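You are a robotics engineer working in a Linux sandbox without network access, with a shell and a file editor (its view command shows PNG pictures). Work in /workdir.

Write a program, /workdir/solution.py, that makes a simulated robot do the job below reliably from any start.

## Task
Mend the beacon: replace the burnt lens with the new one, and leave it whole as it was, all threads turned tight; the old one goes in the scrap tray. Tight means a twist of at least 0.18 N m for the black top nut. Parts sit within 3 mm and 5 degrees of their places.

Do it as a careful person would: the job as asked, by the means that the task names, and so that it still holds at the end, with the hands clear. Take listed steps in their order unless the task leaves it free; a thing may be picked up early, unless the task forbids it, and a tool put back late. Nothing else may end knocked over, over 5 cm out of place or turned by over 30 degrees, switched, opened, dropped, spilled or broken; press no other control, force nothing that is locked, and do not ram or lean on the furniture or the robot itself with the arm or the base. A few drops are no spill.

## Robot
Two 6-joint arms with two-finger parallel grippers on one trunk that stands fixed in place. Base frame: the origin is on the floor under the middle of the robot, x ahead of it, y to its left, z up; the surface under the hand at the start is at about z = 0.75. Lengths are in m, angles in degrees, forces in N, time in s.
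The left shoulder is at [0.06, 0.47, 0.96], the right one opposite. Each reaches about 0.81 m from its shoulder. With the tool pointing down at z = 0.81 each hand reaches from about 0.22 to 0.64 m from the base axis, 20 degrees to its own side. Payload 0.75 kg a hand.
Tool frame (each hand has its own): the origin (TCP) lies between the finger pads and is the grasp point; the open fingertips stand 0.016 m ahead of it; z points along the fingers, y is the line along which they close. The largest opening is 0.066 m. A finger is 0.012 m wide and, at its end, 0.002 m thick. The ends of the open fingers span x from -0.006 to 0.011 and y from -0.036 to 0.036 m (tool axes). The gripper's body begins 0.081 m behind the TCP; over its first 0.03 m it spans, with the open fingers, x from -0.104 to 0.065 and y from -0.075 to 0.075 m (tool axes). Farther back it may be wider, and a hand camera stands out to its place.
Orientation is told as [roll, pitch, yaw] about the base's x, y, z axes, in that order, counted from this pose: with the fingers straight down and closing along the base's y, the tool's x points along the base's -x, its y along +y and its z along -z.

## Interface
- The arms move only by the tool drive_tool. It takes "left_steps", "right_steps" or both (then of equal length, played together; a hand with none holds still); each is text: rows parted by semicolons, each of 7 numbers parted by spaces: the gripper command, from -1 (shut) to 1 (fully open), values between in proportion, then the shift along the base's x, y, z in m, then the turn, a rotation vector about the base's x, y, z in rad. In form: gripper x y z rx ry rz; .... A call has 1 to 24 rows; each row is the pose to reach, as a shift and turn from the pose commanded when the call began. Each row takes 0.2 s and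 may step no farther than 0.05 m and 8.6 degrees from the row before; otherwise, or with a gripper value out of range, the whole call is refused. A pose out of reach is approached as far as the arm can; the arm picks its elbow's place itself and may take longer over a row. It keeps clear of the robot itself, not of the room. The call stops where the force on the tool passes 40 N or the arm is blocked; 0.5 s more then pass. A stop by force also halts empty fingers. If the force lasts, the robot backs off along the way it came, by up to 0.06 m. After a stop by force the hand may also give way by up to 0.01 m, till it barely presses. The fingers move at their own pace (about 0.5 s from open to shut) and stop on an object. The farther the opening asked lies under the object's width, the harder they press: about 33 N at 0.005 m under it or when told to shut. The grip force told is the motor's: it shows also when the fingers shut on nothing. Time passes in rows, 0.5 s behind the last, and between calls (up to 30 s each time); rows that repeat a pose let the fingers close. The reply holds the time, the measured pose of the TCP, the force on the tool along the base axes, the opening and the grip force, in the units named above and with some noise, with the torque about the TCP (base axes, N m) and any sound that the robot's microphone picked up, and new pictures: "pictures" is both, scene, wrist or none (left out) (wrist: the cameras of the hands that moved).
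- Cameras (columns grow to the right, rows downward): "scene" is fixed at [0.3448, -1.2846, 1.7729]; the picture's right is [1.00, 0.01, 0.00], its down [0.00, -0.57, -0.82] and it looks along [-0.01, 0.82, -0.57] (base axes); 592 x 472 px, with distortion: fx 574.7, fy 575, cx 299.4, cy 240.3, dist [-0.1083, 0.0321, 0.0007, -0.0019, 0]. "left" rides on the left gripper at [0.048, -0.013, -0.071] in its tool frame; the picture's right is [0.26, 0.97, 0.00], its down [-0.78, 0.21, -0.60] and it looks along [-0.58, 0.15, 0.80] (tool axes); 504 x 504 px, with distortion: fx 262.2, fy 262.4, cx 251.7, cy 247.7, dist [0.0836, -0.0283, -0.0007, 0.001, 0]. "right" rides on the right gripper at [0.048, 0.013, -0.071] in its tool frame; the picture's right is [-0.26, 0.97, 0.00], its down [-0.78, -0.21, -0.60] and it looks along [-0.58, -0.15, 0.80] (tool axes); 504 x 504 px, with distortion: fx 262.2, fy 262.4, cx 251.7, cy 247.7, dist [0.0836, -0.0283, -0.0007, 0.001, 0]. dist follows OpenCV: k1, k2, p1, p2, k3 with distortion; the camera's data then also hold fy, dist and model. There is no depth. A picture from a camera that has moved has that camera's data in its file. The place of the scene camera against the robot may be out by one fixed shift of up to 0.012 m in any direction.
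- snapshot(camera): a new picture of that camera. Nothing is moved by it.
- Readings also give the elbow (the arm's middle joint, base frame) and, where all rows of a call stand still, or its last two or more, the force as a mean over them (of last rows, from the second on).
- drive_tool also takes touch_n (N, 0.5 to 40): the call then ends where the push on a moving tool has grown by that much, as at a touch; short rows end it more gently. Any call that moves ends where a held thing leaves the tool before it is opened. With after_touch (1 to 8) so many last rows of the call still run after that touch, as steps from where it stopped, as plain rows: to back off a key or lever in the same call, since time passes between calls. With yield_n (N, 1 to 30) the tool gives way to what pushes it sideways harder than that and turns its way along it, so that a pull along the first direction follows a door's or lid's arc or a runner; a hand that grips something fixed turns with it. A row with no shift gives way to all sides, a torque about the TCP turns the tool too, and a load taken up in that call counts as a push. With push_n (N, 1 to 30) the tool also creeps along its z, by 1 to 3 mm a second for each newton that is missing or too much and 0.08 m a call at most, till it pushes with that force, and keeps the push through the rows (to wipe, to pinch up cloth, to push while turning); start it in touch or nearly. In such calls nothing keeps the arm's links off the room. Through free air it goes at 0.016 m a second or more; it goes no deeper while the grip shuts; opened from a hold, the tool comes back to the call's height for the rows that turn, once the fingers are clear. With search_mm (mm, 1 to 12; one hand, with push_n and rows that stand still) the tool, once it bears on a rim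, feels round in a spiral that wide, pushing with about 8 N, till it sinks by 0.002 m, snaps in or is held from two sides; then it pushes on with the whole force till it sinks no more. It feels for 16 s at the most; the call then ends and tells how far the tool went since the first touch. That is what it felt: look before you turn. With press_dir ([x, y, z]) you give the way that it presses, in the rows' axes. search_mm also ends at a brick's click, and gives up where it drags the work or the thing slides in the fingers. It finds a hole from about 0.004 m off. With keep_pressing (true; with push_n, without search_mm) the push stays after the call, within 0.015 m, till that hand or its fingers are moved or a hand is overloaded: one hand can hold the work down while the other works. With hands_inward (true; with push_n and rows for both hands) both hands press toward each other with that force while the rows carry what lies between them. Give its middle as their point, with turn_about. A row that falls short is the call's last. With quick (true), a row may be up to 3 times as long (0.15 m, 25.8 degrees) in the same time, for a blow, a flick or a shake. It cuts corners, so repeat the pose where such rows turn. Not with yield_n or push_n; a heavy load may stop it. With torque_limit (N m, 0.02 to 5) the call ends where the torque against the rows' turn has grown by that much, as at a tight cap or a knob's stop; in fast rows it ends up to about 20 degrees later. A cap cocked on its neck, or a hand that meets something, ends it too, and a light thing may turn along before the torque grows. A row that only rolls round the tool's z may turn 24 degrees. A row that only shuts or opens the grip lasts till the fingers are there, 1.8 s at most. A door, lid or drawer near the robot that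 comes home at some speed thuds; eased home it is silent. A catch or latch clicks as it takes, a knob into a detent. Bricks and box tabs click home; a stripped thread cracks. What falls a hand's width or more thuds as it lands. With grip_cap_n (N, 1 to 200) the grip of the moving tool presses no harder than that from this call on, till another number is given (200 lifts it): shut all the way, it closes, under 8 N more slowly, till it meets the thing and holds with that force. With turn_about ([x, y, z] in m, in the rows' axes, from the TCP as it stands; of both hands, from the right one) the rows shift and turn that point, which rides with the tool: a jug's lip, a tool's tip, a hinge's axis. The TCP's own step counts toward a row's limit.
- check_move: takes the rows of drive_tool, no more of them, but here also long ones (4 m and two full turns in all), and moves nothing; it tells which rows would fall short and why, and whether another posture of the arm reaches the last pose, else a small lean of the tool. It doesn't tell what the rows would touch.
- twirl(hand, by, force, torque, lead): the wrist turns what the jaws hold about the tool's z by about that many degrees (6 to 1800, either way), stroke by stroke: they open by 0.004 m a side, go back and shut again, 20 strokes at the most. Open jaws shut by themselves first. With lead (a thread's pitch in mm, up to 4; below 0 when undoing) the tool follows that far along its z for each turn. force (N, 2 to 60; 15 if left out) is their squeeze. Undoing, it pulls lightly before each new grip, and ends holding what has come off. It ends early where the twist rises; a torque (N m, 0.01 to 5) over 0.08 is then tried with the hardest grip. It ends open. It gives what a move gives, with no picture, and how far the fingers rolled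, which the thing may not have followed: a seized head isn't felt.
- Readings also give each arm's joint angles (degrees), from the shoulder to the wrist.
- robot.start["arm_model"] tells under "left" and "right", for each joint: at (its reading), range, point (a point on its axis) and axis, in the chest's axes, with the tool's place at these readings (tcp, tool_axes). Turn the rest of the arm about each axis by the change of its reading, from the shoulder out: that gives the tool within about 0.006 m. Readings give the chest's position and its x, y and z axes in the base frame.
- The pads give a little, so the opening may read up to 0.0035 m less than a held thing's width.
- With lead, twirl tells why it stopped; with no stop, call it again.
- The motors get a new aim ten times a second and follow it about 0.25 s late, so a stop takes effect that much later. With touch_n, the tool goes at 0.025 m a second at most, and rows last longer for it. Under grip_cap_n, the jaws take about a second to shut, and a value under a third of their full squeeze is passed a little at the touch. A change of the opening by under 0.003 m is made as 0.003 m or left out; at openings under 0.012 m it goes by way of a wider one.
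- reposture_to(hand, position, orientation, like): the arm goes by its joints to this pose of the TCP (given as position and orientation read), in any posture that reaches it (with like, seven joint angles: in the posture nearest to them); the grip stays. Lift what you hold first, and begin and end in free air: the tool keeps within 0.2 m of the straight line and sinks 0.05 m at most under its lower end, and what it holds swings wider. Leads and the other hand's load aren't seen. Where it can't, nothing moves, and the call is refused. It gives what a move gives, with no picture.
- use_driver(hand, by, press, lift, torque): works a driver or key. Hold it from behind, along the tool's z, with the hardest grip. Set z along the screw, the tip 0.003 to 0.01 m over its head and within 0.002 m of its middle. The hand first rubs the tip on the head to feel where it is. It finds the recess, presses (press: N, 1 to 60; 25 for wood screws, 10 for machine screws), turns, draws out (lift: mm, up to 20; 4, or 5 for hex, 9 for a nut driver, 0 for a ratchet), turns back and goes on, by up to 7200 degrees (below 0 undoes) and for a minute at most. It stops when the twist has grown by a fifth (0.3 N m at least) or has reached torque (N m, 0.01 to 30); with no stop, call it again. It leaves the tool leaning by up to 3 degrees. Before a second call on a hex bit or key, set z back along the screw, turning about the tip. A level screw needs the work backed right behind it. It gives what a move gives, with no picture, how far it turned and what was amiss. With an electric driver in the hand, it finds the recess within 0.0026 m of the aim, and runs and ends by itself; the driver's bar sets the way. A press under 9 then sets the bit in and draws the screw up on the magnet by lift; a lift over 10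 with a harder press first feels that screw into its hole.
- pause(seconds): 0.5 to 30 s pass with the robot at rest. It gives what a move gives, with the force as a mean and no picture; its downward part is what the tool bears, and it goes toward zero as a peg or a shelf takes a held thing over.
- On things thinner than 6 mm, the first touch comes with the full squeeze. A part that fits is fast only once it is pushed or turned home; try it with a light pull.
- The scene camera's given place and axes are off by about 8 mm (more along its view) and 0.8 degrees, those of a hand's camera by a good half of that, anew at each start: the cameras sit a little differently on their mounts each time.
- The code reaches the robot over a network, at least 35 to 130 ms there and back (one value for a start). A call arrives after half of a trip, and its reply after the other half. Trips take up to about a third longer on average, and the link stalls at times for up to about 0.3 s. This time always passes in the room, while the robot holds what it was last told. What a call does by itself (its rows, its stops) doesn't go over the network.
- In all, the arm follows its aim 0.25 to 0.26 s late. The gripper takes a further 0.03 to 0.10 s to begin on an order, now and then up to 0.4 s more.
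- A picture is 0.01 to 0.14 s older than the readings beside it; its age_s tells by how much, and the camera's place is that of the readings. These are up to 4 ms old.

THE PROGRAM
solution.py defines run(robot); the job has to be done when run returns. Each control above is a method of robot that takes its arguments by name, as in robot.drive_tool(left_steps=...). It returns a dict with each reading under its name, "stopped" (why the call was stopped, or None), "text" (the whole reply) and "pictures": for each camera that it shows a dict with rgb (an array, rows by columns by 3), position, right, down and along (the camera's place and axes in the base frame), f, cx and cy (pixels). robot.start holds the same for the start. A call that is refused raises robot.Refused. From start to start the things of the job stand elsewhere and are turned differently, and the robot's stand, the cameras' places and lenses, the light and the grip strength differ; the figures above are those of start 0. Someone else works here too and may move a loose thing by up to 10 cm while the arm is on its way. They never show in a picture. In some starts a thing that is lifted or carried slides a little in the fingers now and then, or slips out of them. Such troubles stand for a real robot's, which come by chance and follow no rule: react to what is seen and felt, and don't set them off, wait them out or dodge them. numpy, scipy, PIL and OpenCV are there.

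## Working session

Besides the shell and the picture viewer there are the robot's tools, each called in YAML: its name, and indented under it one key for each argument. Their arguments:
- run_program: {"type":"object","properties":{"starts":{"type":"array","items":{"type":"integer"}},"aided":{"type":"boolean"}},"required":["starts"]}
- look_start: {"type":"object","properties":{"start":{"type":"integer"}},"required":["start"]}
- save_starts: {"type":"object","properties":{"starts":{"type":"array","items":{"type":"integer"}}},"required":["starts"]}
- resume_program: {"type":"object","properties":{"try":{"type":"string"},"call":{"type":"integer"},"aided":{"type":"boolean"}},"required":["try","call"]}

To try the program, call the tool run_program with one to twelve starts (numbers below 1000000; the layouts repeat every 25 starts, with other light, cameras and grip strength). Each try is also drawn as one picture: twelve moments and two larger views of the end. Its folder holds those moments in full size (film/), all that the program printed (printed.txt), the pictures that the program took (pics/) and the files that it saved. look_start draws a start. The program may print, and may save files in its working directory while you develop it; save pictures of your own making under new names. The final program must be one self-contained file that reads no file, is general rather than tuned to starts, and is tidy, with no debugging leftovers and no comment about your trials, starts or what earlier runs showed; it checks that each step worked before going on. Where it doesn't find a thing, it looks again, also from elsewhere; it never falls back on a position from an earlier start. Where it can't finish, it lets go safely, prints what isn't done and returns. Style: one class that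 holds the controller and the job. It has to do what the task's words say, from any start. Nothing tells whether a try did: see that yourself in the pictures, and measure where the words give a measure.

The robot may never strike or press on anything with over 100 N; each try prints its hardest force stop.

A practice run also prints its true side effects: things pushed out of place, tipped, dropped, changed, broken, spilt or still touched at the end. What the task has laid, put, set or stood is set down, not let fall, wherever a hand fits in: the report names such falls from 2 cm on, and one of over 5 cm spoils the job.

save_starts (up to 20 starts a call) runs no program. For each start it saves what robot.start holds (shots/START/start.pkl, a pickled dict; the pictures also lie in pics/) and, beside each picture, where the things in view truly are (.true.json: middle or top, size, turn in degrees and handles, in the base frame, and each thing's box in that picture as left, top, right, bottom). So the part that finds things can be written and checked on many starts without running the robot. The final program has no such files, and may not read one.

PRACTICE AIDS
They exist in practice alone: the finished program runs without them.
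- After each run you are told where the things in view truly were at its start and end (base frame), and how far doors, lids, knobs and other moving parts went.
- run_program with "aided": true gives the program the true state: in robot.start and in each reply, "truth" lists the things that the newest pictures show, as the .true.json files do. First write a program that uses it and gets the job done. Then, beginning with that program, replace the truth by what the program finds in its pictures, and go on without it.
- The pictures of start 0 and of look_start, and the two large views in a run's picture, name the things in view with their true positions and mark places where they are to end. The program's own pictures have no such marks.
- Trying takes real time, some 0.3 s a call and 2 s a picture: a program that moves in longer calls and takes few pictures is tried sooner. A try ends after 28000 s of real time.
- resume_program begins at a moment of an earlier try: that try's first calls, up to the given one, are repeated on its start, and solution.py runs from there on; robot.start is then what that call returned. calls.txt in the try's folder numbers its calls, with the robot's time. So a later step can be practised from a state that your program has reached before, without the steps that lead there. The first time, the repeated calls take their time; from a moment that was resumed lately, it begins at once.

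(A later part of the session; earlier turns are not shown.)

```bash
cd /workdir && ls -la . src dev && cat src/a_geometry.py
```

```text
.:
total 72
drwxr-xr-x  9 agent agent  4096 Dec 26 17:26 .
drwxr-xr-x 22 root  root   4096 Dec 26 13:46 ..
drwxr-xr-x  2 agent agent  4096 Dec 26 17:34 dev
drwxr-xr-x  2 agent agent  4096 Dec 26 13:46 pics
drwxr-xr-x 38 agent agent  4096 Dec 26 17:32 runs
drwxr-xr-x 27 agent agent  4096 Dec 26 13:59 shots
-rw-r--r--  1 agent agent 25717 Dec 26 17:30 solution.py
drwxr-xr-x  2 agent agent  4096 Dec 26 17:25 src
drwxr-xr-x  3 agent agent  4096 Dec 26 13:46 start0
-rw-r--r--  1 agent agent   791 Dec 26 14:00 summ.py
drwxr-xr-x  2 agent agent  4096 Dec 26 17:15 v

dev:
total 176
drwxr-xr-x 2 agent agent  4096 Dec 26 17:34 .
drwxr-xr-x 9 agent agent  4096 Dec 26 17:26 ..
-rw-r--r-- 1 agent agent  4333 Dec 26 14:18 M.pkl
-rw-r--r-- 1 agent agent  1870 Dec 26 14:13 base.py
-rw-r--r-- 1 agent agent  5943 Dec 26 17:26 c0.py
-rw-r--r-- 1 agent agent 24221 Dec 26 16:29 core.py
-rw-r--r-- 1 agent agent  2159 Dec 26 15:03 dbg.py
-rw-r--r-- 1 agent agent   817 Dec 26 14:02 e1.py
-rw-r--r-- 1 agent agent  2335 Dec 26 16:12 e10.py
-rw-r--r-- 1 agent agent  1201 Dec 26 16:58 e11.py
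-rw-r--r-- 1 agent agent  1887 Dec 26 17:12 e12.py
-rw-r--r-- 1 agent agent  1398 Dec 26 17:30 e13.py
-rw-r--r-- 1 agent agent   909 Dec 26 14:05 e2.py
-rw-r--r-- 1 agent agent  1037 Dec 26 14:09 e3.py
-rw-r--r-- 1 agent agent   487 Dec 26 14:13 e4.py
-rw-r--r-- 1 agent agent  1747 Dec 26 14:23 e5.py
-rw-r--r-- 1 agent agent   715 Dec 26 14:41 e6.py
-rw-r--r-- 1 agent agent  1829 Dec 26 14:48 e7.py
-rw-r--r-- 1 agent agent  2804 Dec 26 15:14 e8.py
-rw-r--r-- 1 agent agent   489 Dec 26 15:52 e9.py
-rw-r--r-- 1 agent agent   200 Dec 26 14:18 g.npy
-rw-r--r-- 1 agent agent  2873 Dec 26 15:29 h1.py
-rw-r--r-- 1 agent agent  1234 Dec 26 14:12 kin.py
-rw-r--r-- 1 agent agent   728 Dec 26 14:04 mont.py
-rw-r--r-- 1 agent agent   647 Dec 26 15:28 off.py
-rw-r--r-- 1 agent agent   283 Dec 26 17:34 off2.py
-rwxr-xr-x 1 agent agent   261 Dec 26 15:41 sh.sh
-rw-r--r-- 1 agent agent   947 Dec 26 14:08 t1.py
-rw-r--r-- 1 agent agent   755 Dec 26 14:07 t2.py
-rw-r--r-- 1 agent agent  1256 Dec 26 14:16 t3.py
-rw-r--r-- 1 agent agent   463 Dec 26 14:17 t4.py
-rw-r--r-- 1 agent agent  1284 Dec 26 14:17 t5.py
-rw-r--r-- 1 agent agent  3661 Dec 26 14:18 t6.py
-rw-r--r-- 1 agent agent  2631 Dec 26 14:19 t7.py
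-rw-r--r-- 1 agent agent   695 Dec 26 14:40 t8.py
-rw-r--r-- 1 agent agent  7673 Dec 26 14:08 vis.py

src:
total 36
drwxr-xr-x 2 agent agent  4096 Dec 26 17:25 .
drwxr-xr-x 9 agent agent  4096 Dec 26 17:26 ..
-rw-r--r-- 1 agent agent  4840 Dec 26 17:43 a_geometry.py
-rw-r--r-- 1 agent agent 16895 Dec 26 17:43 b_vision.py
"""Replaces the burnt lens of a stack beacon with the new one.

The hand cameras find the things by their colours and measure them by their edges. The arms' own errors are learnt
from the same pictures. Every part is then moved by one routine that picks the hand, the grip and the way.
"""
from types import SimpleNamespace

import cv2
import numpy as np
from scipy import ndimage
from scipy.spatial.transform import Rotation

HANDS = ("left", "right")
JOINTS = [0, 1, 3, 4, 5, 6]
UP = np.array([0.0, 0.0, 1.0])
TOOL_DOWN = np.diag([-1.0, 1.0, -1.0])

TABLE, CLUTTER_TOP, CEILING = 0.75, 0.795, 1.02
PLATFORM_FRONT, PLATFORM_TOP = 0.165, 0.92
MAP_X, MAP_Y = np.arange(0.15, 0.8, 0.005), np.arange(-0.65, 0.6, 0.005)

PLATE_HALF, PLATE_LOW, PLATE_TOP, FLANGE_R, SOCKET_TOP = 0.055, 0.002, 0.012, 0.030, 0.036
LENS_R, BAND, HOLE_R, ROD_R, ROD_TOP = 0.025, 0.003, 0.0037, 0.003, 0.166
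NUT_R, NECK_R, NECK_H, PITCH, THREAD_TURNS = 0.0137, 0.008, 0.011, 0.001, 6.3
TRAY_HALF, TRAY_FLOOR = 0.06, 0.004
HEIGHT = {"green": 0.032, "burnt": 0.032, "new": 0.032, "red": 0.032, "sounder": 0.024, "nut": 0.022,
          "tray": 0.028, "beacon": 0.1}
RADIUS = {**dict.fromkeys(HEIGHT, LENS_R), "nut": NUT_R, "tray": TRAY_HALF}
BROKEN, MENDED = (["green", lens, "red", "sounder", "nut"] for lens in ("burnt", "new"))

WOOD, GREEN, RED, ORANGE, BROWN, WHITE, GREY, BLACK = range(8)
PAINT = {"green": GREEN, "burnt": BROWN, "new": ORANGE, "red": RED, "sounder": WHITE, "nut": BLACK,
         "tray": RED, "beacon": GREEN}
DARK, BRIGHT, COOL, PALE, REDDER, ANY = range(6)


# ---- rigid motions; most of these also take arrays of poses

def pose(rotation=np.eye(3), position=(0, 0, 0)):
    out = np.zeros(np.broadcast_shapes(np.shape(rotation)[:-2], np.shape(position)[:-1]) + (4, 4))
    out[..., :3, :3], out[..., :3, 3], out[..., 3, 3] = rotation, position, 1
    return out


def turn(vector):
    return Rotation.from_rotvec(np.reshape(vector, (-1, 3))).as_matrix().reshape(np.shape(vector) + (3,))


def yawed(angle):
    return turn(np.multiply.outer(angle, UP))


def pitched(angle):
    return turn(np.multiply.outer(angle, [0, 1, 0]))


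def tool_rotation(heading, lean=0.0):
    """Fingers down, the camera looking toward heading; lean swings the fingertips that way."""
    return yawed(heading) @ pitched(-lean) @ TOOL_DOWN


def inverse(T):
    return np.linalg.inv(T)


def apply(T, points):
    return points @ np.swapaxes(T[..., :3, :3], -1, -2) + (T[..., None, :3, 3] if np.ndim(points) > 1 else T[..., :3, 3])


def nudge(x):
    return pose(turn(x[3:6]), x[:3])


def gap(goal, T):
    """Shift and turn, along the outer frame's axes, that lead from T to goal."""
    return np.r_[goal[:3, 3] - T[:3, 3], Rotation.from_matrix(goal[:3, :3] @ T[:3, :3].T).as_rotvec()]


def shifted(T, shift):
    return pose(T[..., :3, :3], T[..., :3, 3] + shift)


def length(v):
    return np.linalg.norm(v, axis=-1)


def unit(v):
    return v / (length(v)[..., None] + 1e-12)


def grid(*axes):
    return np.stack(np.meshgrid(*axes, indexing="ij"), -1).reshape(-1, len(axes))


def ring(n):
    a = np.arange(n) * 2 * np.pi / n
    return np.c_[np.cos(a), np.sin(a), 0 * a]


def jacobian(function, x, h=1e-5):
    y = function(x)
    return y, np.stack([(function(x + step) - y) / h for step in h * np.eye(len(x))], 1)


# ---- arm kinematics: all joint angles are zero where the arm stands straight up

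def chain(arm, q):
    """The tool's pose, the six joint axes and a point on each."""
    R, at, axes, points = np.eye(3), arm.shoulder + 0 * q[..., :3], [], []
    for i, (axis, link) in enumerate(zip(np.eye(3)[[2, 1, 1, 2, 1, 2]], arm.links)):
        R = R @ turn(q[..., i, None] * axis)
        axes.append(R @ axis)
        points.append(at)
        at = at + link * R[..., 2]
    return pose(R, at), np.stack(axes, -2), np.stack(points, -2)


def forward(arm, q):
    return chain(arm, q)[0]


def motions(arm, q):
    """Shift and turn of the tool for a unit turn of each joint, as columns."""
    T, axes, points = chain(arm, q)
    return np.c_[np.cross(axes, T[:3, 3] - points), axes].T


def backward(arm, T):
    """Joint angles for the tool pose T, elbow up; out of reach the elbow comes out straight."""
    upper, lower, hand = arm.links[[1, 2, 4]]
    x, y, z = np.moveaxis(T[..., :3, 3] - hand * T[..., :3, 2] - arm.shoulder, -1, 0)
    bend = np.arccos(np.clip((x * x + y * y + z * z - upper ** 2 - lower ** 2) / (2 * upper * lower), -1, 1))
    swing = np.arctan2(y, x)
    lift = np.arctan2(np.hypot(x, y), z) - np.arctan2(lower * np.sin(bend), upper + lower * np.cos(bend))
    M = pitched(-lift - bend) @ yawed(-swing) @ T[..., :3, :3]
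    return np.stack([swing, lift, bend, np.arctan2(M[..., 1, 2], M[..., 0, 2]), np.arccos(M[..., 2, 2].clip(-1, 1)),
                     np.arctan2(M[..., 2, 1], -M[..., 2, 0])], -1)
```

```bash
cd /workdir && cat src/b_vision.py
```

```text
# ---- pictures

def make_view(picture):
    u, _, vt = np.linalg.svd(np.array([picture[k] for k in ("right", "down", "along")], float).T)
    image = cv2.GaussianBlur(np.asarray(picture["rgb"], np.float32), (0, 0), 0.7)
    return SimpleNamespace(T=pose(u @ vt, picture["position"]), f=np.array([picture["f"], picture["fy"]]),
                           centre=np.array([picture["cx"], picture["cy"]]), dist=np.array(picture["dist"], float),
                           image=image, masks=colour_masks(image), blind=np.zeros(image.shape[:2], bool))


def colour_masks(image):
    """Which pixels may be of each colour, judged against the table's wood so that the light doesn't matter."""
    r, g, b = np.moveaxis(image, -1, 0)
    warm = (r > 1.3 * b) & (r < 2.6 * b) & (g > 1.1 * b) & (r > 1.05 * g) & (r < 1.7 * g) & (g > 50)
    wood = np.median(image[warm], 0) if warm.mean() > 0.01 else np.array([200, 160, 115])
    r, g, b = np.moveaxis(np.log((image + 6) / (wood + 6)), -1, 0)
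    red, yellow, light = r - g, g - b, (r + g + b) / 3
    neutral = (abs(red + 0.24) < 0.15) & (abs(yellow + 0.34) < 0.16)
    return np.array([(abs(red) < 0.09) & (abs(yellow) < 0.12) & (light > -0.8),
                     (red < -0.35) & (yellow > -0.05),
                     (red > 0.3) & (yellow < 0.13),
                     (red > 0.12) & (yellow > 0.14) & (light > -1.15),
                     (red > -0.1) & (red < 0.36) & (yellow < 0.3) & (light < -0.65),
                     neutral & (light > -0.55),
                     neutral & (light > -0.85) & (light < 0.05),
                     (red < 0) & (yellow < -0.15) & (light < -0.6)])


def to_pixels(view, points):
    """Pixels of points given in the camera's frame."""
    a, b = np.moveaxis((points[..., :2] / np.maximum(points[..., 2:], 1e-3)).clip(-1.8, 1.8), -1, 0)
    k1, k2, p1, p2, k3 = view.dist
    r2 = np.minimum(a * a + b * b, 2.2)
    g = 1 + r2 * (k1 + r2 * (k2 + r2 * k3))
    return np.stack([a * g + 2 * p1 * a * b + p2 * (r2 + 2 * a * a),
                     b * g + 2 * p2 * a * b + p1 * (r2 + 2 * b * b)], -1) * view.f + view.centre


def colours(view, pixels):
    flat = pixels.reshape(len(pixels), -1, 2).astype(np.float32)
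    out = cv2.remap(view.image, flat[..., 0], flat[..., 1], cv2.INTER_LINEAR, borderMode=cv2.BORDER_REPLICATE)
    return out.reshape(*pixels.shape[:-1], 3)


def marked(mask, pixels):
    x, y = np.moveaxis(pixels.round().astype(int), -1, 0)
    return mask[y.clip(0, mask.shape[0] - 1), x.clip(0, mask.shape[1] - 1)]


def in_sight(view, pixels):
    return ((pixels > 4) & (pixels < np.array(view.blind.shape[::-1]) - 5)).all(-1) & ~marked(view.blind, pixels)


def cover(view, points):
    """Marks the hull of these points (camera frame) as hiding what lies behind."""
    mask = np.zeros(view.blind.shape, np.uint8)
    cv2.fillConvexPoly(mask, cv2.convexHull(to_pixels(view, points).round().astype(np.int32)), 1)
    view.blind |= cv2.dilate(mask, np.ones((7, 7), np.uint8)) > 0


# ---- what the things look like; each stands on its own frame's origin

def seat_height(stack):
    return SOCKET_TOP + sum(HEIGHT[name] for name in stack)


def skin(name, stack):
    """Patches of a thing's surface, each as points, their normals and its colour."""
    def wall(r, middle, colour):
        out = np.vstack([ring(20)] * 2)
        return r * out + np.repeat([middle - 0.004, middle + 0.004], 20)[:, None] * UP, out, colour

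    def ends(r, low, high, colour):
        points = np.vstack([k * r * ring(8) + z * UP for z in (low, high) for k in (0.5, 0.8)])
        return points, np.repeat([-UP, UP], 16, 0), colour

    if name == "beacon":
        plate = 0.046 * ring(20) + PLATE_TOP * UP, unit(ring(20) + 0.6 * UP), GREY
        return [plate] + [wall(LENS_R, seat_height(stack[:i]) + HEIGHT[part] / 2, PAINT[part])
                          for i, part in enumerate(stack) if part in ("green", "new", "red")]
    if name == "tray":
        points = grid(*[np.linspace(-0.052, 0.052, 5)] * 2, [HEIGHT[name] / 2])
        return [(points, 0 * points + UP, RED)]
    if name == "nut":
        parts = wall(NUT_R, 0.0165, BLACK), wall(NECK_R, 0.0055, BLACK), ends(NUT_R, NECK_H, HEIGHT[name], BLACK)
        return [(np.vstack([p[0] for p in parts]), np.vstack([p[1] for p in parts]), BLACK)]
    if name == "sounder":
        return [ends(LENS_R, 0, HEIGHT[name], WHITE)]
    return [wall(LENS_R, HEIGHT[name] / 2, PAINT[name]), ends(LENS_R, 0, HEIGHT[name], BLACK)]


def likeness(view, name, stack, poses):
    """How well the colours agree with the thing at each pose (thing to camera), with other colours around it."""
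    middle = apply(poses, HEIGHT[name] / 2 * UP)
    around = middle[:, None] + 1.2 * np.hypot(RADIUS[name], HEIGHT[name] / 2 + 0.04 * (name == "tray")) * ring(16)
    pixels = to_pixels(view, around * middle[:, None, 2:] / length(middle)[:, None, None] + middle[:, None]
                       * (1 - middle[:, None, 2:] / length(middle)[:, None, None]))
    counts = [(in_sight(view, pixels), ~marked(view.masks[PAINT[name]], pixels))]
    for points, normals, colour in skin(name, stack):
        points = apply(poses, points)
        facing = (normals @ np.swapaxes(poses[:, :3, :3], 1, 2) * unit(points)).sum(-1) < -0.2
        pixels = to_pixels(view, points)
        counts.append((facing & in_sight(view, pixels), marked(view.masks[colour], pixels)))
    return np.min([((seen & right).sum(1) + 0.6) / (seen.sum(1) + 1) for seen, right in counts], 0)


def attitudes(name):
    """The ways a thing may stand or lie on the table."""
    if name in ("beacon", "tray"):
        return yawed(np.radians(np.arange(0, 90, 15)))
    lying = yawed(np.radians(np.arange(0, 360 if name == "nut" else 180, 20))) @ pitched(np.pi / 2)
    return np.concatenate([pitched(np.array([0, np.pi] if name == "nut" else [0])), lying])


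# Outlines are rows of point (3), tangent (3), outward direction (3) and the kind of contrast there.

def edge(points, tangent, outward, kind):
    out = np.empty((len(points), 10))
    out[:, :3], out[:, 3:6], out[:, 6:9], out[:, 9] = points, tangent, outward, kind
    return out


def circle(r, z, kind, n=48):
    return edge(r * ring(n) + z * UP, np.cross(UP, ring(n)), ring(n), kind)


def facing_side(rows, eye):
    return (unit(eye - rows[:, :3]) * rows[:, 6:9]).sum(1)


def near_rim(r, z, eye, outward, kind):
    rows = circle(r, z, kind)
    rows = rows[facing_side(rows, eye) > 0.08]
    rows[:, 6:9] = outward * UP
    return rows


def far_rim(r, z, eye, kind):
    rows = circle(r, z, kind)
    return rows[facing_side(rows, eye) < -0.05]


def flanks(r, low, high, eye, kind, n=6):
    reach = np.hypot(*eye[:2])
    a = np.repeat(np.arctan2(eye[1], eye[0]) + np.array([-1, 1]) * np.arccos(r / max(reach, r)), n)
    out = np.c_[np.cos(a), np.sin(a), 0 * a]
    rows = edge(r * out + np.tile(np.linspace(low, high, n), 2)[:, None] * UP, UP, out, kind)
    return rows if reach > 1.1 * r else rows[:0]


def square(half, low, high, eye, kind):
    sides = []
    for out in ring(4):
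        along = np.cross(UP, out)
        points = half * (out + np.linspace(-0.84, 0.84, 16)[:, None] * along)
        sides.append(edge(points + (low if eye @ out > half else high) * UP, along, out, kind))
    return np.vstack(sides)


def drum(r, low, high, eye, kind, band=0.0):
    """A cylinder's silhouette; of one with black ends, the edges of its coloured wall where that shows."""
    rows = [flanks(r, low + 0.003, high - 0.003, eye, ANY if band else kind, 4)] * bool(length(eye[:2]) > abs(eye[2]))
    for z, outward in ((low, -1), (high, 1)):
        face_shows = (eye[2] - z) * outward > 0
        if face_shows:
            rows.append(far_rim(r, z, eye, kind))
        if band or not face_shows:
            rows.append(near_rim(r, z - outward * band, eye, outward, BRIGHT if band else kind))
    return np.vstack(rows)


def unhidden(edges, eye, cylinders, behind=0):
    """The edge points with none of the cylinders (radius, low, high) before them or, if asked, behind them."""
    p = edges[:, :3]
    d = eye - p
    dz = np.where(abs(d[:, 2]) < 1e-9, 1e-9, d[:, 2])
    nearest = -(p[:, :2] * d[:, :2]).sum(1) / ((d[:, :2] ** 2).sum(1) + 1e-12)
    free = np.ones(len(p), bool)
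    for r, low, high in cylinders:
        a, b = (low + 3e-4 - p[:, 2]) / dz, (high - 3e-4 - p[:, 2]) / dz
        first, last = np.maximum(np.minimum(a, b), -behind), np.minimum(np.maximum(a, b), 1)
        passes = length(p[:, :2] + np.clip(nearest, first, last)[:, None] * d[:, :2])
        own = (abs(length(p[:, :2]) - r) < 1e-3) & (p[:, 2] > low - 1e-3) & (p[:, 2] < high + 1e-3)
        free &= (last <= first) | (passes > np.where(own, r - 2e-4, r + 1e-3))
    return edges[free]


def outline(name, stack, eye):
    """The edges that a thing shows to an eye at this place in its own frame."""
    top = HEIGHT[name]
    if name == "tray":
        return square(TRAY_HALF, 0, top, eye, REDDER)
    if name == "nut":
        solids = (NUT_R, NECK_H, top), (NECK_R, 0, NECK_H)
        return unhidden(np.vstack([drum(*solid, eye, DARK) for solid in solids]), eye, solids, behind=1)
    if name == "sounder":
        return drum(LENS_R, 0, top, eye, PALE)
    if name != "beacon":
        return drum(LENS_R, 0, top, eye, DARK, band=0 if name == "burnt" else BAND)
    top = seat_height(stack[:4])
    edges = [square(PLATE_HALF, PLATE_LOW, PLATE_TOP, eye, COOL), circle(FLANGE_R, PLATE_TOP, DARK),
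             flanks(LENS_R, SOCKET_TOP + 0.004, top - 0.004, eye, ANY, 10)]
    if "sounder" in stack:
        edges += [far_rim(LENS_R, top, eye, PALE), near_rim(LENS_R, top - HEIGHT["sounder"], eye, -1, BRIGHT)]
    else:
        edges += [far_rim(LENS_R, top, eye, DARK), near_rim(LENS_R, top - BAND, eye, 1, BRIGHT)]
    cap = (NUT_R, top + NECK_H, ROD_TOP + 0.018) if "nut" in stack else (ROD_R, top, ROD_TOP)
    return unhidden(np.vstack(edges), eye, [(LENS_R, PLATE_TOP, top), cap])


def finger_outline(width):
    """The straight edges that both fingers show to their hand's camera, in the tool frame."""
    lines = (((-0.00155, 0.0, 0.016), (-0.364, 0.101, -1), np.linspace(0.002, 0.060, 20), (-1, -1, 0)),
             ((-0.00155, 0.0, 0.016), (1, 0, 0), np.linspace(0.002, 0.0077, 6), (0, -1, 1)),
             ((0.00816, 0.00203, 0.016), (0.203, 0.430, -1), np.linspace(0.003, 0.036, 14), (1, 1, 1)))
    return np.vstack([edge((start + steps[:, None] * along + [0, width / 2, 0]) * side, along * side, out * side, DARK)
                      for side in np.array([[1, 1, 1], [1, -1, 1]]) for start, along, steps, out in lines])


def finger_hulls(width):
    corners = np.array([(-0.002, 0, 0.016), (0.0085, 0, 0.016), (0.0085, 0.002, 0.016), (-0.026, 0.007, -0.052),
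                        (0.021, 0.006, -0.045), (0.021, 0.03, -0.042), (-0.026, 0.03, -0.052)]) + [0, width / 2, 0]
    return corners, corners * [1, -1, 1]


# ---- fitting outlines to a picture

def project(view, T, edges):
    """Pixels and outward normals of edges; T leads from their frame to the camera's."""
    at, ahead, outside = (to_pixels(view, apply(T, edges[:, :3] + 1e-4 * d)) for d in (0, edges[:, 3:6], edges[:, 6:9]))
    normals = unit((ahead - at)[:, ::-1] * [1, -1])
    return at, normals * np.sign(((outside - at) * normals).sum(1))[:, None]


def contrast(inside, outside, kind):
    a, b = inside.mean(-1), outside.mean(-1)
    level, step = (a + b) / 2 + 25, inside - outside
    tint = inside / (a[..., None] + 25) - outside / (b[..., None] + 25)
    return np.choose(kind.astype(int), [(b - a) / level, (a - b) / level, tint[..., 2] - tint[..., 0],
                                        step[..., 2] / level, 0.5 * (tint[..., 0] - tint[..., 1]),
                                        np.sqrt((step ** 2).mean(-1)) / level])


def find_edges(view, at, normals, kind, reach):
    """How far along each normal the matching edge lies, and how clear it is."""
    s = np.arange(-reach - 2, reach + 2.01, 0.5)
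    line = at[:, None] + s[:, None] * normals[:, None]
    across = (normals[:, ::-1] * [1, -1])[:, None]
    profile = sum(colours(view, line + k * across) for k in (-1, 0, 1)) / 3
    g, s = contrast(profile[:, :-4], profile[:, 4:], kind[:, None]), s[2:-2]
    peaks = np.zeros_like(g)
    peaks[:, 1:-1] = np.where((g[:, 1:-1] >= g[:, :-2]) & (g[:, 1:-1] > g[:, 2:]), g[:, 1:-1], 0)
    best = np.argmax(np.minimum(peaks, 0.25 + 0.1 * peaks) * np.exp(-0.5 * (s / reach) ** 2), 1)
    rows = np.arange(len(at))
    near = profile[rows[:, None], (best[:, None] + np.arange(-3, 8)).clip(0, profile.shape[1] - 1)]
    step = near[:, -1] - near[:, 0]
    share = (((near - near[:, :1]) * step[:, None]).sum(-1) / ((step ** 2).sum(-1)[:, None] + 1e-6)).clip(0, 1)
    return s[best] + 2.75 - 0.5 * share.sum(1), peaks[rows, best]


def fit(view, edges_from, T, spread, reaches=(10, 8, 5, 3, 2, 2)):
    """Moves the pose T (thing to camera), within spread, till the outline lies on the picture's edges."""
    x, prior = np.zeros(6), np.diag(np.asarray(spread, float) ** -2)
    for reach in reaches:
        now = T @ nudge(x)
        edges = edges_from(inverse(now)[:3, 3])
        at, normals = project(view, now, edges)
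        seen = in_sight(view, at)
        if seen.sum() < 12:
            return SimpleNamespace(T=T, score=0.0, share=0.0)
        edges, at, normals = edges[seen], at[seen], normals[seen]
        offset, clear = find_edges(view, at, normals, edges[:, 9], reach)
        found, trust = at + offset[:, None] * normals, np.clip(clear / 0.12, 0, 1) * (clear > 0.03)
        miss, J = jacobian(lambda x: ((to_pixels(view, apply(T @ nudge(x), edges[:, :3])) - found) * normals).sum(1), x)
        step = np.zeros(6)
        for i in range(6):
            weight = 4 * trust / (1 + ((miss + J @ step) / max(0.6, reach * 0.6 ** (i + 1))) ** 2) ** 2
            information = J.T @ (J * weight[:, None])
            step = -np.linalg.solve(information + prior, J.T @ (weight * miss) + prior @ x)
        x = x + step
    good = (abs(miss + J @ step) < 1.2) & (trust > 0.3)
    return SimpleNamespace(T=T @ nudge(x), score=good.mean(), share=seen.mean(), edges=edges, good=good,
                           covariance=np.linalg.inv(information + prior))


def best_shift(view, T, edges, shifts):
    """Of the shifts (camera frame), the one that lays the edges best on the picture."""
    normals = 2.0 * project(view, T, edges)[1][:, None]
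    at = to_pixels(view, apply(T, edges[:, :3])[:, None] + shifts)
    merit = contrast(colours(view, at - normals), colours(view, at + normals), edges[:, 9:]).clip(-0.1, 0.3)
    return shifts[np.where(in_sight(view, at), merit, 0.05).mean(0).argmax()]


def measure(view, name, stack, T, span, tilt=0.1):
    """Fits a thing that shows within span pixels of where the pose T (thing to camera) has it."""
    edges = outline(name, stack, inverse(T)[:3, 3])
    middle = apply(T, edges[:, :3].mean(0))
    steps = np.arange(-span, span + 1, 2.0) * middle[2] / view.f[0]
    flat = grid(steps, steps, [0])
    seen = middle + best_shift(view, T, edges, np.vstack([(middle + flat) * k - middle for k in (0.93, 1, 1.07)]))
    T = pose(turn(np.cross(unit(middle), unit(seen)))) @ shifted(T, unit(middle) * (length(seen) - length(middle)))
    spread = [0.02] * 3 + [tilt, tilt, 0.15 if name in ("beacon", "tray") else 1e-4]
    return fit(view, lambda eye: outline(name, stack, eye), T, spread, (8, 6, 4, 3, 2, 2))


def detect(view, name, stack, to_camera, taken=()):
    """The best fit of a thing anywhere on the table but at the places that are taken, or None."""
    middle = HEIGHT[name] / 2 * UP
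    spots = grid(MAP_X, MAP_Y, [TABLE + middle[2]])
    pixels = to_pixels(view, apply(to_camera, spots))
    likely = in_sight(view, pixels) & marked(view.masks[[patch[2] for patch in skin(name, stack)]].any(0), pixels)
    for place in taken:
        likely &= length(spots - place) > 0.03
    spots = spots[likely]
    if not len(spots):
        return None
    poses = np.array([to_camera @ pose(R, spots - R @ middle) for R in attitudes(name)])
    merit, fits = np.array([likeness(view, name, stack, T) for T in poses]), []
    for _ in range(4):
        near = length(spots - spots[merit.max(0).argmax()]) < 0.025
        local = np.where(near, merit, 0)
        for i in np.argsort(-local.max(1))[:6]:
            if local[i].max() > max(0.5, local.max() - 0.25):
                fits.append(measure(view, name, stack, poses[i, local[i].argmax()], 6, tilt=0.15))
        merit[:, near] = 0
    for found in fits:
        height = apply(inverse(to_camera) @ found.T, middle)[2] - TABLE - middle[2]
        found.merit = found.score * likeness(view, name, stack, found.T[None])[0] * (found.share > 0.6) \
            * (-0.045 < height < 0.07)
    return max((found for found in fits if found.merit > 0.45), key=lambda found: found.merit, default=None)
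```

```bash
cd /workdir && cat dev/c0.py && cat dev/dbg.py && cat dev/off2.py && cat /tmp/det.py
```

```text
class BeaconRepair:
    def __init__(self, robot):
        self.robot = robot
        self.arms = {hand: self.make_arm(hand) for hand in HANDS}
        self.read(robot.start)
        # Per arm six joint offsets and a shift of its foot, then the beacon's x, y, z and turn.
        self.state = np.zeros(22)
        spread = np.r_[np.radians([1.2, 1.0, 1.2, 3.0, 2.5, 3.0]), 0.004, 0.004, 0.004]
        self.covariance = np.diag(np.r_[spread, spread, 0.05, 0.05, 0.02, 0.5] ** 2)
        self.stack = ["green", "burnt", "red", "sounder", "nut"]
        self.data = []

    def make_arm(self, hand):
        start = self.robot.start
        model, chest = start["arm_model"][hand], np.array(start["chest position"])
        points, T = chest + np.array(model["point"])[JOINTS], pose(np.transpose(model["tool_axes"]), chest + model["tcp"])
        links = length(np.diff([points[1], points[2], points[4], T[:3, 3]], axis=0))
        arm = SimpleNamespace(hand=hand, shoulder=points[1], links=np.array([0, *links[:2], 0, links[2], 0]),
                              errors=slice(9 * HANDS.index(hand), 9 * HANDS.index(hand) + 9),
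                              sag=np.radians([0, -0.6, -0.3, 0, -0.45, 0]), command=None, grip=1.0, held=None)
        q = backward(arm, T)
        arm.signs = np.sign((chain(arm, q)[1] * np.array(model["axis"])[JOINTS]).sum(1))
        arm.zero = q - arm.signs * np.radians(model["at"])[JOINTS]
        arm.limits = np.sort(arm.signs * np.radians(np.add(model["range"], [2, -2]))[JOINTS].T + arm.zero, 0)
        arm.mount = inverse(forward(arm, q)) @ make_view(start["pictures"][hand]).T
        return arm

    def read(self, reply):
        for hand, arm in self.arms.items():
            arm.angles = reply[f"{hand}_joint angles"]
            q = arm.signs * np.radians(arm.angles)[JOINTS] + arm.zero
            rotation = Rotation.from_euler("xyz", reply[f"{hand}_orientation"], degrees=True).as_matrix()
            weight = np.array([20, 20, 20, 4, 4, 4])
            miss = weight * gap(pose(rotation @ TOOL_DOWN, reply[f"{hand}_position"]), forward(arm, q))
            J = weight[:, None] * motions(arm, q)
            arm.q = q + np.linalg.solve(J.T @ J + np.eye(6), J.T @ miss)
            arm.width, arm.force = reply[f"{hand}_width"], np.array(reply[f"{hand}_contact_force"])
            arm.twist = forward(arm, q)[:3, 2] @ reply[f"{hand}_torque"]
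        return reply

    def tool(self, arm, q=None, state=None):
        errors = (self.state if state is None else state)[arm.errors]
        return shifted(forward(arm, (arm.q if q is None else q) + errors[:6]), errors[6:])

    def joints_for(self, arm, goal):
        errors = self.state[arm.errors]
        return backward(arm, shifted(goal, -errors[6:])) - errors[:6]

    def beacon(self, state=None):
        state = self.state if state is None else state
        return pose(yawed(state[21]), state[18:21])

    def anchor(self, arm):
        arm.command = forward(arm, arm.q + arm.sag)
        angles = Rotation.from_matrix(arm.command[:3, :3] @ TOOL_DOWN).as_euler("xyz", degrees=True)
        self.read(self.robot.reposture_to(hand=arm.hand, position=arm.command[:3, 3].tolist(),
                                          orientation=angles.tolist(), like=list(arm.angles)))

    def drive(self, arm, track, grip=None, **options):
        if grip is not None:
            arm.grip = grip
        for first in range(0, len(track), 24):
            before = last = arm.q
            slack, aims = backward(arm, arm.command) - before - arm.sag, [arm.command]
            for q in np.clip(track[first:first + 24], *arm.limits):
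                way = np.where(abs(q - last) > 2e-4, np.sign(q - last), 0)
                slack = np.where(way != 0, way * np.clip(way * slack, 0.9 * DEAD_BAND, 1.3 * DEAD_BAND), slack)
                last = np.where(way != 0, q, last)
                aims.append(forward(arm, last + slack + arm.sag))
            text = ";".join(" ".join(f"{v:.6f}" for v in (arm.grip, *gap(aim, arm.command))) for aim in aims[1:])
            reply = self.read(self.robot.drive_tool(**{f"{arm.hand}_steps": text}, **options))
            if reply["stopped"] or "push_n" in options:
                self.anchor(arm)
                break
            arm.command = aims[-1]
            lag, moved = last + slack + arm.sag - arm.q, arm.q - before
            self.data.append(dict(hand=arm.hand,before=before,q=arm.q,lag=lag,slack=slack,want=last,F=arm.force))
            slid = (abs(moved) > np.radians(0.1)) & (moved * slack > 0) & (moved * (last - before) > 0)
            arm.sag = np.where(slid, 0.35 * arm.sag + 0.65 * (lag - np.sign(moved) * DEAD_BAND), arm.sag)
            arm.sag = arm.sag.clip(lag - 1.3 * DEAD_BAND, lag + 1.3 * DEAD_BAND)
        return reply

    def between(self, arm, start, end, t):
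        a, b = self.tool(arm, start)[:3, 3], self.tool(arm, end)[:3, 3]
        return self.joints_for(arm, pose(self.tool(arm, start + t[:, None] * (end - start))[:, :3, :3], a + t[:, None] * (b - a)))

    def move(self, arm, goal, pace=0.025, **options):
        end = self.joints_for(arm, goal)
        n = int(1.5 * max(length(gap(goal, self.tool(arm))[:3]) / pace, length(end - arm.q) / 0.09)) + 1
        t = np.linspace(0, 1, n + 1)[1:]
        return self.drive(arm, self.between(arm, arm.q, end, t * t * (3 - 2 * t)), **options)

    def calibrate_camera(self, arm, view):
        edges, T = finger_outline(arm.width), inverse(arm.mount)
        across, deep = np.arange(-0.012, 0.0121, 0.001), np.arange(-0.021, 0.0211, 0.0015)
        shift, _ = best_shift(view, T, edges[edges[:, 2] > -0.01], grid(across, across, deep) @ T[:3, :3].T)
        result = fit(view, lambda eye: edges, shifted(T, shift), [0.004] * 3 + [0.005] * 3)
        if result.score > 0.7:
            arm.mount = inverse(result.T)
        return result

    def look(self, arm):
        return self.robot.snapshot(camera=arm.hand)


# ======== development harness
import pickle, os, sys, traceback
np.set_printoptions(suppress=True, precision=2, linewidth=220, floatmode='fixed', sign=' ')
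LOG = open('dev.txt', 'w')
def log(*a): print(*a, file=LOG, flush=True)
class Rec:
    def __init__(s, robot): s.r = robot; s.start = robot.start; s.Refused = robot.Refused; s.log = [('start', {}, robot.start)]; s.n = 0; s.truth = {}
    def __getattr__(s, name):
        if name.startswith('__'): raise AttributeError(name)
        def f(**k):
            s.n += 1
            o = getattr(s.r, name)(**k); s.log.append((name, k, o))
            for t in o.get('truth', []): s.truth[t['name']] = t
            extra = [l for l in o['text'].split('\n') if not l.startswith(('left', 'right', 'chest', 't:', 'taken', 'truth'))]
            if extra or name not in ('drive_tool', 'snapshot'): log(f'   #{s.n} {name}', {a: b for a, b in k.items() if 'steps' not in a}, extra)
            return o
        return f
def overlay(view, fits, name, k=2):
    im = cv2.resize((255 * (view.image.clip(0, 255) / 255.) ** .75).astype(np.uint8), None, fx=k, fy=k, interpolation=cv2.INTER_CUBIC)
    for f in fits:
        if f is None or not hasattr(f, 'edges'): continue
        for a, g in zip(to_pixels(view, apply(f.T, f.edges[:, :3])), f.good):
            cv2.circle(im, tuple(np.round((a + .5) * k - .5).astype(int)), 1, (0, 255, 255) if g else (255, 0, 255), -1)
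    os.makedirs('ov', exist_ok=True); cv2.imwrite(f'ov/{name}.jpg', im[..., ::-1])
def mm(x): return np.asarray(x) * ([1e3] * 3 + [57.3] * 3)[:len(x)]
def wrap(body):
    def run(robot):
        r = Rec(robot)
        if robot.start['t'] < 0.01: j = BeaconRepair(r)
        else:
            j = BeaconRepair.__new__(BeaconRepair); j.__dict__.update(pickle.load(open(RESUME, 'rb'))); j.robot = r
            j.read(r.pause(seconds=0.5))
        try: body(r, j)
        except Exception: log(traceback.format_exc())
        finally:
            pickle.dump(r.log, open('log.pkl', 'wb')); save(j, 'job.pkl'); log('calls', r.n)
    return run
def save(j, name): pickle.dump({k: v for k, v in j.__dict__.items() if k != 'robot'}, open(name, 'wb'))
import sys,pickle,os,glob
def boot(*files):
    src=''.join(open('/workdir/'+f).read() for f in files)+open('/workdir/dev/dbg.py').read().replace("LOG = open('dev.txt', 'w')","LOG = sys.stdout").replace("'ov'","'/workdir/v'").replace("f'ov/","f'/workdir/v/")
    exec(src,globals())
exec(open('/workdir/dev/off2.py').read()); boot('src/a_geometry.py','src/b_vision.py','dev/c0.py')
import time
names=sys.argv[1].split(',')
for run in sorted(glob.glob('/workdir/runs/021*'))[int(sys.argv[2]):int(sys.argv[3])]:
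    L=pickle.load(open(run+'/log.pkl','rb')); j=BeaconRepair(SimpleNamespace(start=L[0][2])); TR={}
    for n,k,o in L: TR.update({t['name']:t for t in o.get('truth',[])})
    tr={'beacon':np.array(TR['beacon base']['centre'])-.033*UP,'new':TR['new lens']['centre'],'tray':TR['scrap tray']['centre']}
    out={n:[] for n in names}; t0=time.time()
    for hand,a in j.arms.items():
        j.read(L[0][2]); j.calibrate_camera(a,make_view(L[0][2]['pictures'][hand]))
        for i,(n,k,o) in enumerate(L):
            if 'left_position' in o: j.read(o)
            if i and hand in o.get('pictures',{}):
                v=make_view(o['pictures'][hand]); v.T=j.tool(a)@a.mount; fs=[]
                for hull in finger_hulls(a.width): cover(v, apply(inverse(a.mount), hull))
                for name in names:
                    f=detect(v,name,BROKEN,inverse(v.T)); fs.append(f)
                    if f is None: out[name].append('    -    '); continue
                    P=v.T@f.T; e=length(apply(P,HEIGHT[name]/2*UP)-tr.get(name,[0,0,0]))
                    out[name].append('%2d/%2d%s%2d%s'%(f.merit*99,f.score*99,'!' if e>.07 else ' ',min(99,np.degrees(np.arccos(P[2,2]))),' '))
                overlay(v,fs,f'd{run[-3:]}_{i}')
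    for n in names: print(run[-3:],n[:4].ljust(4),' '.join(out[n]),'%.0fs'%(time.time()-t0))
```

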